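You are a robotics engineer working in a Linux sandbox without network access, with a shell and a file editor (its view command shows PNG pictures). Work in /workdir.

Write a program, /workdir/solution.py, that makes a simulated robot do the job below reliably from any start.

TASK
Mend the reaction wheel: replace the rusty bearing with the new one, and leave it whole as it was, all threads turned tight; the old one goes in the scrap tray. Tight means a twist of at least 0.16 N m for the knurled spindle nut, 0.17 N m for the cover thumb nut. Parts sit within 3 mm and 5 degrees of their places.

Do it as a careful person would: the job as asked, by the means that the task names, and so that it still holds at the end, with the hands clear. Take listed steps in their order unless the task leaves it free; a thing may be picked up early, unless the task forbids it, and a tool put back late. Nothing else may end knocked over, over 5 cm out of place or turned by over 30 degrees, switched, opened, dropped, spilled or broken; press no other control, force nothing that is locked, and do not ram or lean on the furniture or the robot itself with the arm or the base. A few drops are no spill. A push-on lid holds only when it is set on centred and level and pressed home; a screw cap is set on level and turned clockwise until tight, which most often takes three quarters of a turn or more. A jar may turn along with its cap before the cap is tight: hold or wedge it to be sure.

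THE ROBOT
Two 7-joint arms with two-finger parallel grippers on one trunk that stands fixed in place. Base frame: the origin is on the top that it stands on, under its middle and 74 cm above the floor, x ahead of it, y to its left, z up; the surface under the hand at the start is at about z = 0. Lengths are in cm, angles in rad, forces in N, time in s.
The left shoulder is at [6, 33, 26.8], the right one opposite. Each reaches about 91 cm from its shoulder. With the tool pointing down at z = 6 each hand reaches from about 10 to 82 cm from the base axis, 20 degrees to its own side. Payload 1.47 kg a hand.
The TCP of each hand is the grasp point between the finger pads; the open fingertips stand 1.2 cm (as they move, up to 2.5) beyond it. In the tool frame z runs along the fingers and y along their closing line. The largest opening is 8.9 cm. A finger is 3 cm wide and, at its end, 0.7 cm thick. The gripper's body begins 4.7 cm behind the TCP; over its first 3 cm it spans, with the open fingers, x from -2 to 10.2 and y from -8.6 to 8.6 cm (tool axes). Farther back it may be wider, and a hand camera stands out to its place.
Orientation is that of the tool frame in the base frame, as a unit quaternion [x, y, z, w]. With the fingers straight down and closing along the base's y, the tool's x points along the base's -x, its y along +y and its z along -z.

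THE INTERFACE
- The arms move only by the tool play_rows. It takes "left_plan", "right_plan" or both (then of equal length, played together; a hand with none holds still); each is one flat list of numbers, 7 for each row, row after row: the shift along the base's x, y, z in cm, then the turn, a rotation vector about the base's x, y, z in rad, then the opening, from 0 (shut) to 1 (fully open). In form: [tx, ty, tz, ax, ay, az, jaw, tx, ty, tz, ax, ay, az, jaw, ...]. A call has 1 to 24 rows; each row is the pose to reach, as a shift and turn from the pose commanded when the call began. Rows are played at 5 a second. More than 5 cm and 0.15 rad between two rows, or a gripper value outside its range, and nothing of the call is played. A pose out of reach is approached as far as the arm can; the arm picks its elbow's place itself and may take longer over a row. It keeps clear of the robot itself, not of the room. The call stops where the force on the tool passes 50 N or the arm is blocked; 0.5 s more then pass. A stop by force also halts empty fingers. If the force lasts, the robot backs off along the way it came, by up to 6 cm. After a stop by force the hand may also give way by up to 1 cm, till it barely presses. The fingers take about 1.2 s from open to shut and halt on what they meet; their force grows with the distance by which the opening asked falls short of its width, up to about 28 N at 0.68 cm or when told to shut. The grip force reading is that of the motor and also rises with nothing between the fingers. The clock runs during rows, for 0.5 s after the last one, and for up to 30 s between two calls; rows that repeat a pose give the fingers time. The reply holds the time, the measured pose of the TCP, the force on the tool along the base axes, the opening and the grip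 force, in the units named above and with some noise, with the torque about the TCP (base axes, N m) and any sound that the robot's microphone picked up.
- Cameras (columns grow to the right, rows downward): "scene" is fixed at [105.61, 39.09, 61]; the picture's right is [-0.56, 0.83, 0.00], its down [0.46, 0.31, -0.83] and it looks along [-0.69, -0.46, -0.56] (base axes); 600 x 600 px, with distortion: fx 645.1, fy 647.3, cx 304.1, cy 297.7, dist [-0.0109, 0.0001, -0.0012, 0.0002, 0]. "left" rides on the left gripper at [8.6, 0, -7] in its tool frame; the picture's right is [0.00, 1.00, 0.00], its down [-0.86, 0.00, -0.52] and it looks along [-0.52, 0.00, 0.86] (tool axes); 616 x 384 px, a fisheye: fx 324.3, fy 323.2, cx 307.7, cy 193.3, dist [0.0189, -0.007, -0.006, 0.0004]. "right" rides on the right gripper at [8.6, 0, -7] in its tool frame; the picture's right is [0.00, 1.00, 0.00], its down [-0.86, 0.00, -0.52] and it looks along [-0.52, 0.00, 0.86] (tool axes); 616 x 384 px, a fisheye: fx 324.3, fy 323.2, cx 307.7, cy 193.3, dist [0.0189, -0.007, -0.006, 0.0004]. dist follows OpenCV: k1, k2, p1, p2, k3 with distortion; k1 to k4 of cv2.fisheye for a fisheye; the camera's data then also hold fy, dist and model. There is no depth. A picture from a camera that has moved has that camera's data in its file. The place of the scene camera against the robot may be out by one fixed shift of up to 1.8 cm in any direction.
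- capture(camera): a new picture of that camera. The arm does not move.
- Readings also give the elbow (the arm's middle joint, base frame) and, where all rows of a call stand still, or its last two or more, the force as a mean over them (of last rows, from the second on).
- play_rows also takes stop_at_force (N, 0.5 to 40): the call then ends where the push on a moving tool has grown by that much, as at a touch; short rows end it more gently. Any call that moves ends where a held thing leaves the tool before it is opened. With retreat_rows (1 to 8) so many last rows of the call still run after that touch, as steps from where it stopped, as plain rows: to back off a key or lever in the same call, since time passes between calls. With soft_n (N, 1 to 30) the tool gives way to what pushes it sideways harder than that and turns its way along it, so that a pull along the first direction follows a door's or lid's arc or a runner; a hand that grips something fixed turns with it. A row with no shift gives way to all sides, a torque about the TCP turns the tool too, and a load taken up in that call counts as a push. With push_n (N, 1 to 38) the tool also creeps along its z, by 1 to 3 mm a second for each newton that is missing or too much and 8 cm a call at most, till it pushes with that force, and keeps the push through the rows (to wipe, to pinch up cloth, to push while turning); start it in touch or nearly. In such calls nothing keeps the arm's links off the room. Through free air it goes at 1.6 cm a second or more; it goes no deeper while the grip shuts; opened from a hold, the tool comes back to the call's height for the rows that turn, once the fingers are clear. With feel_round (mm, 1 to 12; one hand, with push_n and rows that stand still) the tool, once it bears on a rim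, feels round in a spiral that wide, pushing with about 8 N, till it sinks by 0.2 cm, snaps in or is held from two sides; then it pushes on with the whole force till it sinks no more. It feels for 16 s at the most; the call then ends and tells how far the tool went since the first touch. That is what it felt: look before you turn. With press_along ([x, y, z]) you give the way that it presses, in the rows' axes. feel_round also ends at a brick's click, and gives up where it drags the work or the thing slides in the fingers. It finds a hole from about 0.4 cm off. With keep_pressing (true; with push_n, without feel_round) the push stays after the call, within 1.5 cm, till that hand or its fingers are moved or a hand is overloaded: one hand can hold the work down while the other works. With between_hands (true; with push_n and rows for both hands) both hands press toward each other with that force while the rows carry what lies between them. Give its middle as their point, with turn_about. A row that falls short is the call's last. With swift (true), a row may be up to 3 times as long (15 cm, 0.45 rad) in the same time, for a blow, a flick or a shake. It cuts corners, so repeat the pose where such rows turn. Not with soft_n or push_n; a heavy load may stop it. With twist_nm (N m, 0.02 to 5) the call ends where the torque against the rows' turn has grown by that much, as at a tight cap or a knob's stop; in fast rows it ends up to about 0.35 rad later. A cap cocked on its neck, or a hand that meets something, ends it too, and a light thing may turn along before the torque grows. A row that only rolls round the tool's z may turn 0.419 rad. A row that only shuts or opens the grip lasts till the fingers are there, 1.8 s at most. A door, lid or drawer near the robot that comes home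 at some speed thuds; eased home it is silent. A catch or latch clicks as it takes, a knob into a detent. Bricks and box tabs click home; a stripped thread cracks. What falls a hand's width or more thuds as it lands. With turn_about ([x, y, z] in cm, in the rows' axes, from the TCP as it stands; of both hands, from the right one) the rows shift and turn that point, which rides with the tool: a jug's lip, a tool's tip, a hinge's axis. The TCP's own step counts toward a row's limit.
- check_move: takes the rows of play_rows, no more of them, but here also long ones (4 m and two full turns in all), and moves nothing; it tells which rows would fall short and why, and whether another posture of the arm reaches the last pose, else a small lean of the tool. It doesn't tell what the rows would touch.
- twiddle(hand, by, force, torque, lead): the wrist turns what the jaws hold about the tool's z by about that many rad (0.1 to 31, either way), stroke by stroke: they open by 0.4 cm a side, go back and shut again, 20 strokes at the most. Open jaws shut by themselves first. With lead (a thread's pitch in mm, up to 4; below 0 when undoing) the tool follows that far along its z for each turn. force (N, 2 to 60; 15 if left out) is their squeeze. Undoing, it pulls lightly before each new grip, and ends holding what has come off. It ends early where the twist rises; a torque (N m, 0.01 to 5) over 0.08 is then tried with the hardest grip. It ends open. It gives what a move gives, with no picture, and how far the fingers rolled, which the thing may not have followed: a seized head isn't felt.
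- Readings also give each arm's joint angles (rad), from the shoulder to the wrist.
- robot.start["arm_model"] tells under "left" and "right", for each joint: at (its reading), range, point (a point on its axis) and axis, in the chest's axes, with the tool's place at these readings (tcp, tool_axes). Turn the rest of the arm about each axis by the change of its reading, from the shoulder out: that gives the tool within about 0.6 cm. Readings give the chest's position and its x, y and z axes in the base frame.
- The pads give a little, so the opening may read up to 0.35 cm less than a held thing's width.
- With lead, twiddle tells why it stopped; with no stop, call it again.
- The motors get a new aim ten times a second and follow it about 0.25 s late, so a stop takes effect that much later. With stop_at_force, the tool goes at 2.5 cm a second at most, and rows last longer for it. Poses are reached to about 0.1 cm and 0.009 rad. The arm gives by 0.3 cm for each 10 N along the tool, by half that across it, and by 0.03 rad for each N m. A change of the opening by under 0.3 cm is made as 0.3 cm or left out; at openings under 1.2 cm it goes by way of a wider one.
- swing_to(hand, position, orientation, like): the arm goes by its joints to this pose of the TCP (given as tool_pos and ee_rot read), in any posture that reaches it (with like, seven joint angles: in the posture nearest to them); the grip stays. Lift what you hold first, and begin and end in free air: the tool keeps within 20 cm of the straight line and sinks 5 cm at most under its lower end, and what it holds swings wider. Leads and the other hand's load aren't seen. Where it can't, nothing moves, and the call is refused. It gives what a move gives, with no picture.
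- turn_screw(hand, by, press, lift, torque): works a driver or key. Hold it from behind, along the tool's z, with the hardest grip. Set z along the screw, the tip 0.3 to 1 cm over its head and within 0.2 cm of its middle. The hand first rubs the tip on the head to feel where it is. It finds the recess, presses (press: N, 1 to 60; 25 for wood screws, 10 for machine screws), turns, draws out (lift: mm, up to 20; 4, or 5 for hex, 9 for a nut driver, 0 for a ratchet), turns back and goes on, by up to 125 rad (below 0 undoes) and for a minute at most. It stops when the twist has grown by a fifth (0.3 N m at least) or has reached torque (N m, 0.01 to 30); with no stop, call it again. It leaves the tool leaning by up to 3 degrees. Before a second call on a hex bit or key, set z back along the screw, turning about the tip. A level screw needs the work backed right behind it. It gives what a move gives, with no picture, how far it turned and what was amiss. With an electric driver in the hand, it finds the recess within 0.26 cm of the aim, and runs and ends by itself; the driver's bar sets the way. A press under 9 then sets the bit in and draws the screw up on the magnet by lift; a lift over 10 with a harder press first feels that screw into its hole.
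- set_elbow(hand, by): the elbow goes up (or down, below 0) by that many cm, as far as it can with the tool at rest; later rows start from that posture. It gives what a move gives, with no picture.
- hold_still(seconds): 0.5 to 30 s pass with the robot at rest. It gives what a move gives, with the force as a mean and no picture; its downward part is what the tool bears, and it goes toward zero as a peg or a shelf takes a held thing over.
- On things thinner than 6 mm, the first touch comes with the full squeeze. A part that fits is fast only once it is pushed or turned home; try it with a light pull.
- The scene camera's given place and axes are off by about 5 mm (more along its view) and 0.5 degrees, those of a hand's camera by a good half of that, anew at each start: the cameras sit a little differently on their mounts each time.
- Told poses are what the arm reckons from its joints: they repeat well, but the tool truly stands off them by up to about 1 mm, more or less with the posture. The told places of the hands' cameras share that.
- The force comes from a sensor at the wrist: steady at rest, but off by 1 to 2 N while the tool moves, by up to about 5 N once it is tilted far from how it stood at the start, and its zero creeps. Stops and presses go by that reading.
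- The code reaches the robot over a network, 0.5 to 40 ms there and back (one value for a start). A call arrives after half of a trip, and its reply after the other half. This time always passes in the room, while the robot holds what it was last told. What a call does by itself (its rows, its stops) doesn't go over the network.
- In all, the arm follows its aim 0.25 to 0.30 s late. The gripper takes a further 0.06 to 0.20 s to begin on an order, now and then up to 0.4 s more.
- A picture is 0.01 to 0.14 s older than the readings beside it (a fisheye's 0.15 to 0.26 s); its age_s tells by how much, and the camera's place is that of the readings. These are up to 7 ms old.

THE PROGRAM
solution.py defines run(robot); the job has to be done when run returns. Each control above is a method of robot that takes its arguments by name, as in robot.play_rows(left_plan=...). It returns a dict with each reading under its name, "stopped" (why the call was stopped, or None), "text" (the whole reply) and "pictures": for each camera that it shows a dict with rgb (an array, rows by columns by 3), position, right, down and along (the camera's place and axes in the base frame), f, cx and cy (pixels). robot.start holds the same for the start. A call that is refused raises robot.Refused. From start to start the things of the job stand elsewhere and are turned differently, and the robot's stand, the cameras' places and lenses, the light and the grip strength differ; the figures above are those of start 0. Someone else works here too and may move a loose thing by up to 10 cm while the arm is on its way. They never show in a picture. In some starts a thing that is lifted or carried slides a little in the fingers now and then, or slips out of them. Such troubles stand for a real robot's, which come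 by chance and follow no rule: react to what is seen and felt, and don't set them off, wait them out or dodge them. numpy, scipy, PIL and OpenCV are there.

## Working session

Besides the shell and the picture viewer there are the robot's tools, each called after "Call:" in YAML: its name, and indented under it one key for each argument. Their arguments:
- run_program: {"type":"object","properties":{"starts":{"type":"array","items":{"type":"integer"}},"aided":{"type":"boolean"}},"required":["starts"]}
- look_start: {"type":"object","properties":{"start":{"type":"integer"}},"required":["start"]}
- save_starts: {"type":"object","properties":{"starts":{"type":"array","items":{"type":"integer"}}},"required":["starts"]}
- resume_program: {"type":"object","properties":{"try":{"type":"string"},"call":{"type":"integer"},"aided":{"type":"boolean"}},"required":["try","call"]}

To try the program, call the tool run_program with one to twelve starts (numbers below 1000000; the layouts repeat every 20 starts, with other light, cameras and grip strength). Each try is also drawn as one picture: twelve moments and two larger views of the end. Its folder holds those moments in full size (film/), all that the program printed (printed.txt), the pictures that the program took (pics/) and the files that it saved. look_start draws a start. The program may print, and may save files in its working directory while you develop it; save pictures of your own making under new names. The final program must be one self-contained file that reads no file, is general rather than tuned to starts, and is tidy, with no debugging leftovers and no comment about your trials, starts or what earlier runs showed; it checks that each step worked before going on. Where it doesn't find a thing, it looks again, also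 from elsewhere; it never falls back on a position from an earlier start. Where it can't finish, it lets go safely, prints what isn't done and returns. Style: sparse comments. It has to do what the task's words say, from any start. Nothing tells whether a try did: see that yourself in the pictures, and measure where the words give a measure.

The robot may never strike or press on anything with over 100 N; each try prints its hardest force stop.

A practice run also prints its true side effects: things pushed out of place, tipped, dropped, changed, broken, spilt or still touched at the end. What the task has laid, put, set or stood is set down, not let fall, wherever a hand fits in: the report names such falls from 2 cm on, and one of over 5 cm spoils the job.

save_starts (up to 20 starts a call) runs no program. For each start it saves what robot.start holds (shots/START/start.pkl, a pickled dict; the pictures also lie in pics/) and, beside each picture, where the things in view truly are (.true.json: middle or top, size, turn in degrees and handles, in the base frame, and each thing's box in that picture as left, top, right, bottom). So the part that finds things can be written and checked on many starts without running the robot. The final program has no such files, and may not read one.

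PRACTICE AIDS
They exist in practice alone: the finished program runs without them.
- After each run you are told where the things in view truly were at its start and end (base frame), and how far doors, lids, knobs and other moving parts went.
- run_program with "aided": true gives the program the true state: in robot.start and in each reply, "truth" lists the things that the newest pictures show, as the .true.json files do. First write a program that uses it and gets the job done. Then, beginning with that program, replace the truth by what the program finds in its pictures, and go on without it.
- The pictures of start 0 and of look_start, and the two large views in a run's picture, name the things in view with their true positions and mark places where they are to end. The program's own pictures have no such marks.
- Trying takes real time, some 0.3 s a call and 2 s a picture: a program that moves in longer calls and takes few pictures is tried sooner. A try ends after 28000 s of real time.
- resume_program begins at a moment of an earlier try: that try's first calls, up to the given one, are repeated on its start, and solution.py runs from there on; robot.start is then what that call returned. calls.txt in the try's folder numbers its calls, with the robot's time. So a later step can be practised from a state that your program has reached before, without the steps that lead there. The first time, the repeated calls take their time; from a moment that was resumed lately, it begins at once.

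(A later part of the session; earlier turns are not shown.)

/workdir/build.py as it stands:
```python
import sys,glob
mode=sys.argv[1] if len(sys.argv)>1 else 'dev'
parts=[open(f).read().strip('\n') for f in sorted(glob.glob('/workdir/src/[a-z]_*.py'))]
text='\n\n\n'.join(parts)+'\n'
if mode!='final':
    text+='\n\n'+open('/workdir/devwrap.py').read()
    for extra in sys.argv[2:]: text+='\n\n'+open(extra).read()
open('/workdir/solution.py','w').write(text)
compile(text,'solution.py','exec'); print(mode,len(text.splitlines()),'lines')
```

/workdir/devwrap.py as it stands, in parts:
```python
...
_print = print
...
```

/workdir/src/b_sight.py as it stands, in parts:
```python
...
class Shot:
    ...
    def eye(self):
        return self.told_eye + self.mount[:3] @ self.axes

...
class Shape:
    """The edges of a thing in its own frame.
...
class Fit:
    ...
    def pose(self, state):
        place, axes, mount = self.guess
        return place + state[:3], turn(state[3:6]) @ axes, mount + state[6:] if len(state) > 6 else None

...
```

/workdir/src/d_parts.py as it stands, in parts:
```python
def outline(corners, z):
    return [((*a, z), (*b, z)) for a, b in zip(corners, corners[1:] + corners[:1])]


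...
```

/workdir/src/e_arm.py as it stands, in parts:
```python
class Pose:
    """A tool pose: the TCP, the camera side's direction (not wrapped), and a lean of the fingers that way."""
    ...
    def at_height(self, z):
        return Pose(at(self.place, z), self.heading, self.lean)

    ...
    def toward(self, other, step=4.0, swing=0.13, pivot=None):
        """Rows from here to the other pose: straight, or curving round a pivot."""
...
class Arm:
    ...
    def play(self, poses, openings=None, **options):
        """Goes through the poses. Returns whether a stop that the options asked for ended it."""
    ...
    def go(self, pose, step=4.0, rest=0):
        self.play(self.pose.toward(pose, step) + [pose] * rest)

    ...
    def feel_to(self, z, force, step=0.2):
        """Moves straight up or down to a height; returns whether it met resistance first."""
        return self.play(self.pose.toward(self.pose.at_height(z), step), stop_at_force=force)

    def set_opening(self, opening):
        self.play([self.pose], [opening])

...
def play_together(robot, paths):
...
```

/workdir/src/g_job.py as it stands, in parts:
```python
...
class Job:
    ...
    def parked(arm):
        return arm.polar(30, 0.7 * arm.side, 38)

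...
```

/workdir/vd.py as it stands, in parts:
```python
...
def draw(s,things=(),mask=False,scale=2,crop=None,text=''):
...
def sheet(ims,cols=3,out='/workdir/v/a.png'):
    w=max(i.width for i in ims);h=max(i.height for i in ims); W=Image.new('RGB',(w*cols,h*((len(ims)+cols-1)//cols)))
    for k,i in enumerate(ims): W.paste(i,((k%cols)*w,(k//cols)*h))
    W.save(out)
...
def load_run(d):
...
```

View /workdir/v/a.png

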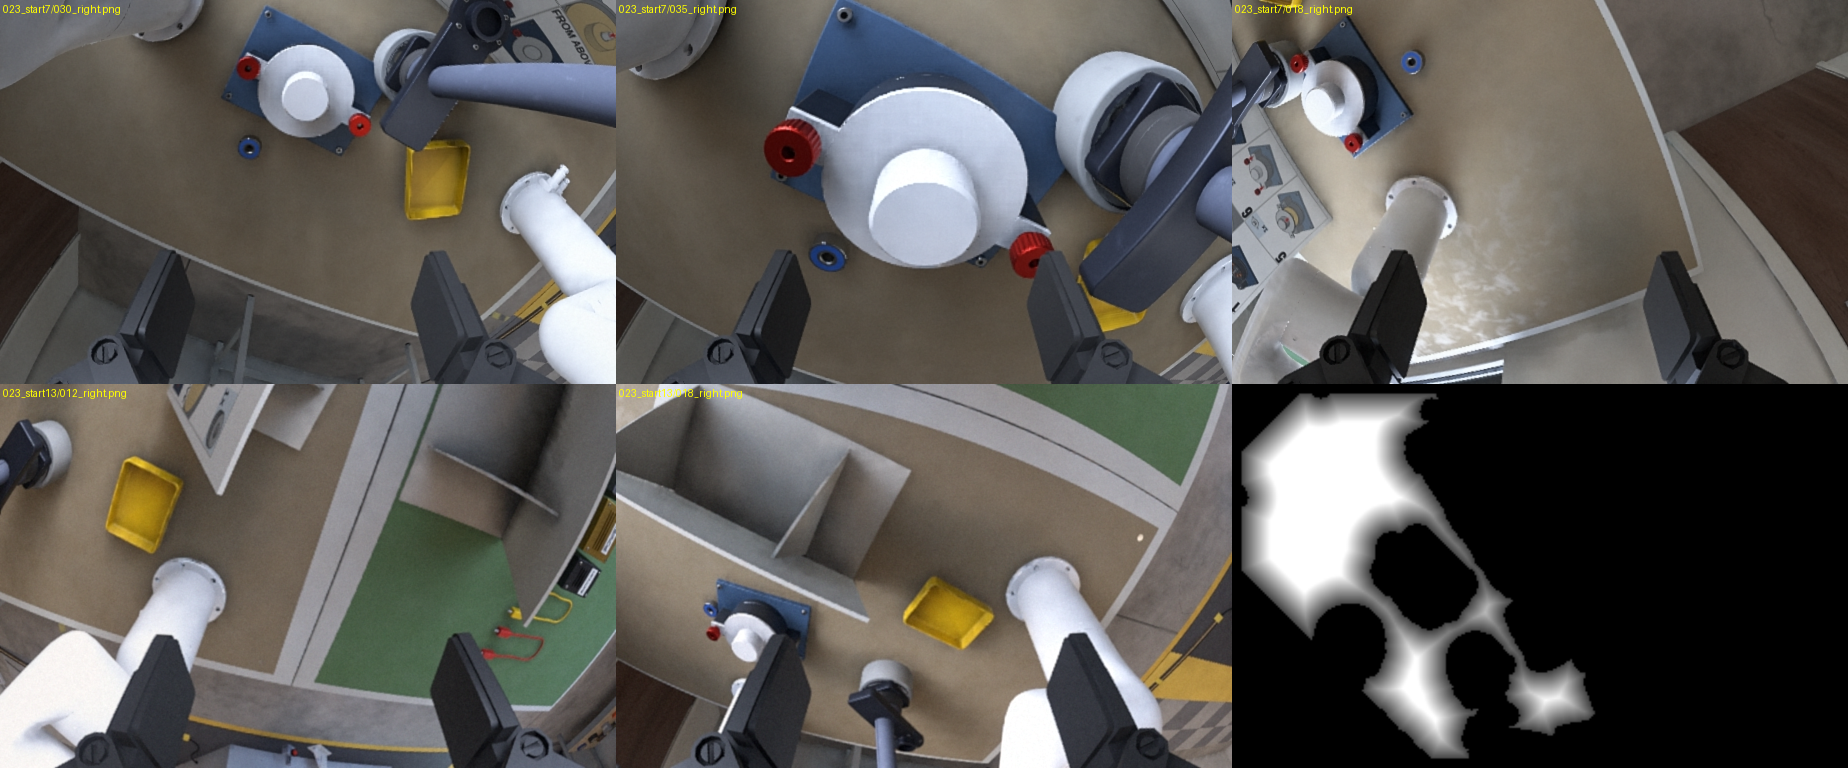

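```bash
cd /workdir && cat x_reach.py; cut -c1-200 runs/021_start7/printed.txt | head -30; python3 - <<'EOF'
from vd import *
S=load_run('023_start7')
# triangulate bar corners by overlay
class B: pass
ims=[]
for k in (8,9,10):
    s=S[k]
    bar=Shape(lines=outline([(8,2.5),(-8,2.5),(-8,-2.5),(8,-2.5)],11),circles=[(0,0,4.8,0),(0,0,4.8,8)])
    ims.append(draw(s,[(bar,np.zeros(3),np.eye(3))],scale=1))
ims.append(Image.open('runs/023_start7/film/10_184s.png').convert('RGB').resize((616,384)))
sheet(ims,2)
EOF
```

```text
def real_run(robot):
    job = Job(robot); L, R = job.arms
    play_together(robot, {a: a.pose.toward(a.pose.at_height(38)) for a in job.arms})
    play_together(robot, {a: a.pose.toward(a.polar(35, 0.0, 38), pivot=a.shoulder) for a in job.arms})
    L.play(L.pose.toward(Pose((15, -6, 13), L.azimuth((15, -6))), pivot=L.shoulder))
    def code(t): return '.' if 'fall short' not in t else 'A' if 'other arm' in t else 'B' if 'body' in t else 'x'
    for r, az in ((30, -0.7), (42, -0.5), (30, -1.3), (32, -2.0)):
        R.play(R.pose.toward(R.polar(r, az, 38), pivot=R.shoulder))
        _print('park', r, az, R.elbow)
        for site in ((8.7, -17.3, 8.5), (8.7, -17.3, 12), (8.7, -10.5, 15), (19, -22.5, 3), (9.7, -17.4, 3)):
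            out = ''
            for roll in np.arange(-2.4, 2.5, 0.8):
                p = Pose(site, L.azimuth(site) + roll)
                out += code(robot.check_move(left_plan=L.plan([Pose(L.pose.place, L.pose.heading + roll), p], [4.0] * 2))['text'])
            _print('   ', site, out, end='')
        _print()
    L.play(L.pose.toward(L.pose.at_height(38))); L.play(L.pose.toward(L.polar(30, 0.7, 38), pivot=L.shoulder))
    R.play(R.pose.toward(R.polar(28, 0.6, 30), pivot=R.shoulder))
    for site in ((8.7, -17.3, 8.5), (8.7, -10.5, 6), (8.7, -3.7, 8.5), (19, -22.5, 3), (9.7, -17.4, 3)):
        out = ''
        for roll in np.arange(-2.4, 2.5, 0.4):
            p = Pose(site, R.azimuth(site) + roll)
            out += code(robot.check_move(right_plan=R.plan([Pose(R.pose.place, R.pose.heading + roll), p.at_height(15), p], [4.0] * 3))['text'])
        _print('right', site, out)
    for site in ((12, -10.5, 15), (8.7, -10.5, 15), (8.7, -17.3, 15), (8.7, -17.3, 12), (8.7, -10.5, 12), (8.7, -3.7, 15)):
        R.go(Pose(site, R.azimuth(site) - 1.0)); _print(site, R.elbow, R.roll, robot.hold_still(seconds=0.5)['right_joint angles'])
        robot.capture(camera='scene')
        try: R.read(robot.set_elbow(hand='right', by=25)); _print('  up', R.elbow, R.roll)
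        except robot.Refused as e: _print(e)
park 30 -0.7 [ -4.   -27.01  54.21]
    (8.7, -17.3, 8.5) AAAAAAA    (8.7, -17.3, 12) AAAAAAA    (8.7, -10.5, 15) .......    (19, -22.5, 3) ..B.AA.    (9.7, -17.4, 3) AAAAAAA
park 42 -0.5 [  5.79 -32.99  56.58]
    (8.7, -17.3, 8.5) AAAAAAA    (8.7, -17.3, 12) AAAAAAA    (8.7, -10.5, 15) ...A...    (19, -22.5, 3) ..B....    (9.7, -17.4, 3) AAAAAAA
park 30 -1.3 [ -3.59 -24.29  53.6 ]
    (8.7, -17.3, 8.5) AAAAAAA    (8.7, -17.3, 12) AAAAAAA    (8.7, -10.5, 15) .......    (19, -22.5, 3) AAAAAAA    (9.7, -17.4, 3) AAAAAAA
park 32 -2.0 [ -2.2  -21.1   52.79]
    (8.7, -17.3, 8.5) AAAAAAA    (8.7, -17.3, 12) AAAAAAA    (8.7, -10.5, 15) .......    (19, -22.5, 3) AAAAAAA    (9.7, -17.4, 3) AAAAAAA
right (8.7, -17.3, 8.5) x............
right (8.7, -10.5, 6) .............
right (8.7, -3.7, 8.5) .........BB..
right (19, -22.5, 3) xxxxxxxxxxxxx
right (9.7, -17.4, 3) xxxxxxxxxxxxx
(12, -10.5, 15) [-18.81 -39.59  41.79] -0.321 [0.414, -1.155, 0.845, 2.861, 0.777, 1.354, 0.321]
  up [-18.5 -40.   42.2] -0.335
(8.7, -10.5, 15) [-18.01 -43.69  40.81] -0.312 [0.567, -1.196, 0.834, 2.878, 0.778, 1.377, 0.311]
  up [  3.81 -51.3   50.2 ] -0.995
(8.7, -17.3, 15) [  1.39 -59.51  39.58] -0.997 [1.4, -1.293, 0.003, 3.091, 0.002, 1.342, 0.997]
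  up [  1.4  -59.41  39.88] -0.997
(8.7, -17.3, 12) [ 10.98 -59.89  38.59] -1.288 [1.684, -1.33, -0.375, 3.163, -0.38, 1.309, 1.29]
  up [ 11.   -59.89  38.59] -1.29
(8.7, -10.5, 12) [ 13.   -50.11  50.11] -1.306 [1.834, -0.831, -0.445, 2.985, -0.396, 0.976, 1.309]
  up [ 11.21 -50.21  50.49] -1.251
(8.7, -3.7, 15) [ 10.78 -42.99  54.39] -1.197 [1.847, -0.546, -0.37, 2.749, -0.241, 0.922, 1.197]
  up [  6.81 -42.89  54.9 ] -1.063
```

View /workdir/v/a.png

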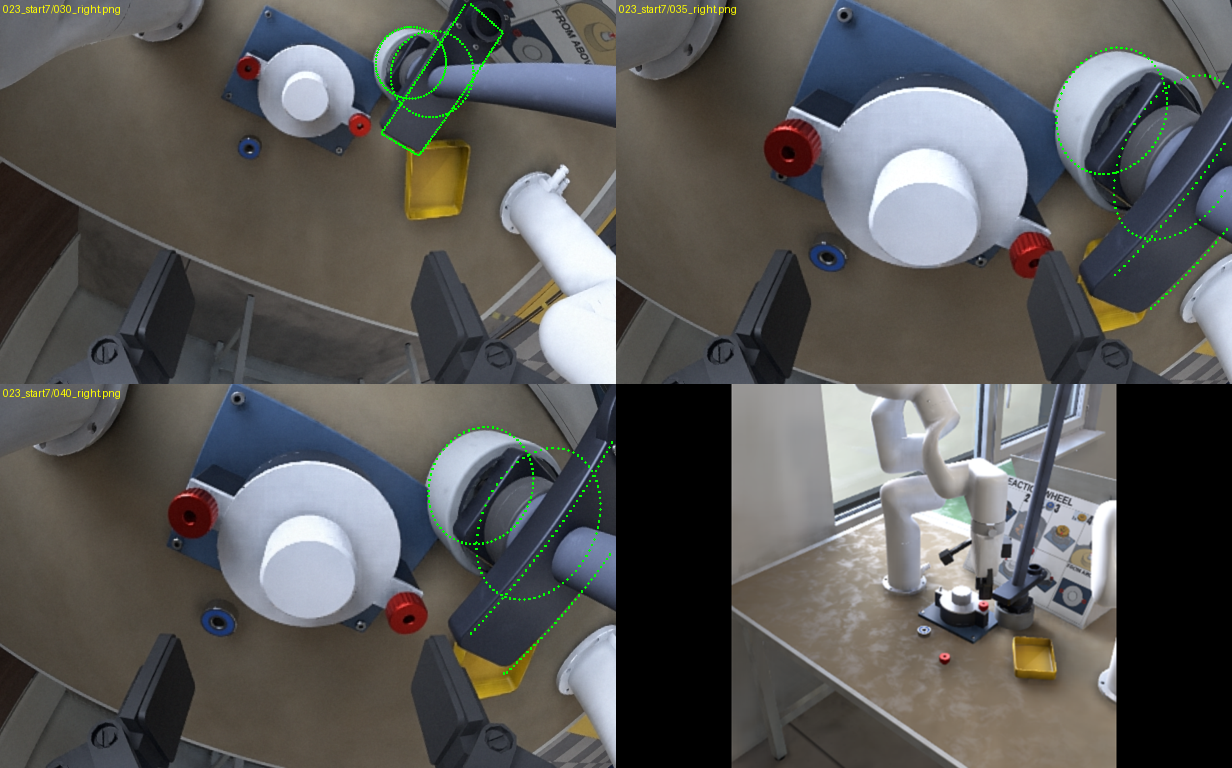

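```bash
cd /workdir && cat > x_bar.py <<'EOF'
def real_run(robot):
    job = Job(robot); L, R = job.arms; job.arm = R
    _print([(j['range']) for j in robot.start['arm_model']['right']['joints']] if 'joints' in robot.start['arm_model']['right'] else str(robot.start['arm_model']['right'])[-600:])
    play_together(robot, {a: a.pose.toward(a.pose.at_height(36)) for a in job.arms})
    L.play(L.pose.toward(job.parked(L), pivot=L.shoulder))
    R.set_opening(0.6)
    R.go(Pose((16, 0, 25), 0)); R.go(Pose((7.5, 0, 18), 0)); R.go(Pose((7.5, 0, 15), 0))
    _print('top', R.feel_to(12.5, 3, 0.2), R.place, R.force); R.go(R.pose.at_height(17))
    R.go(Pose((13, 0, 17), 0)); R.go(Pose((13, 0, 11.5), 0))
    _print('end', R.play(R.pose.toward(Pose((8.7, 0, 11.5), 0), 0.25), stop_at_force=3), R.place, R.force); R.go(Pose((14, 0, 11.5), 0))
EOF
python3 build.py dev x_bar.py
```

```text
dev 1874 lines
```

Call:
run_program:
  starts: [7]
  aided: true

```text
start 7: the program ran to its end; ended at 30 s after 14 calls; force stops 0; side effects: none; picture: runs/024_start7/film.png
truly, at the start (base frame, cm): new bearing middle [20.0, -13.2, 0.7], turned -2.0 degrees; domed wheel cover middle [8.7, -10.5, 6.9], turned 90.0 degrees; cover thumb nut middle [8.7, -17.3, 6.6], turned 90.0 degrees; cover thumb nut middle [8.7, -3.7, 6.6], turned 90.0 degrees; scrap top [11.4, 12.7, 0.4], turned -145.0 degrees
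truly, at the end (base frame, cm): new bearing middle [20.0, -13.2, 0.7], turned -2.0 degrees; domed wheel cover middle [8.7, -10.5, 6.9], turned 90.0 degrees; cover thumb nut middle [8.7, -17.3, 6.6], turned 90.0 degrees; cover thumb nut middle [8.7, -3.7, 6.6], turned 90.0 degrees; scrap top [11.4, 12.7, 0.4], turned -145.0 degrees; scrap tray middle [11.4, 12.7, 1.3], turned -145.0 degrees; leaflet middle [-19.1, -4.0, 13.3], turned 83.0 degrees
36, 3.15905], [-3.05433, 3.05433], [-1.65806, 3.10669], [-3.05433, 3.05433]], 'point': [[6.0, -33.0, 0.0], [6.0, -33.0, 0.0], [-2.96, -18.59, 23.89], [1.22, -20.37, 26.53], [31.16, -37.42, 33.28], [31.16, -37.42, 33.28], [37.51, -41.6, 23.58]], 'axis': [[0.0, 0.0, 1.0], [0.8492, 0.528, 0.0], [-0.3057, 0.4917, 0.8153], [0.5223, 0.8026, -0.2882], [0.8348, -0.5502, -0.0194], [0.5503, 0.835, 0.0002], [0.0001, 0.0002, -1.0]], 'slides': [False, False, False, False, False, False, False], 'tcp': [37.51, -41.6, 8.6], 'tool_axes': [[-1.0, 0.0003, -0.0001], [0.0003, 1.0, 0.0002], [0.0001, 0.0002, -1.0]]}
top False [ 7.61 -0.02 12.52] [ 0.  -0.4  0.3]
end False [ 8.72 -0.01 11.5 ] [ 0.  -0.1  0.2]
```

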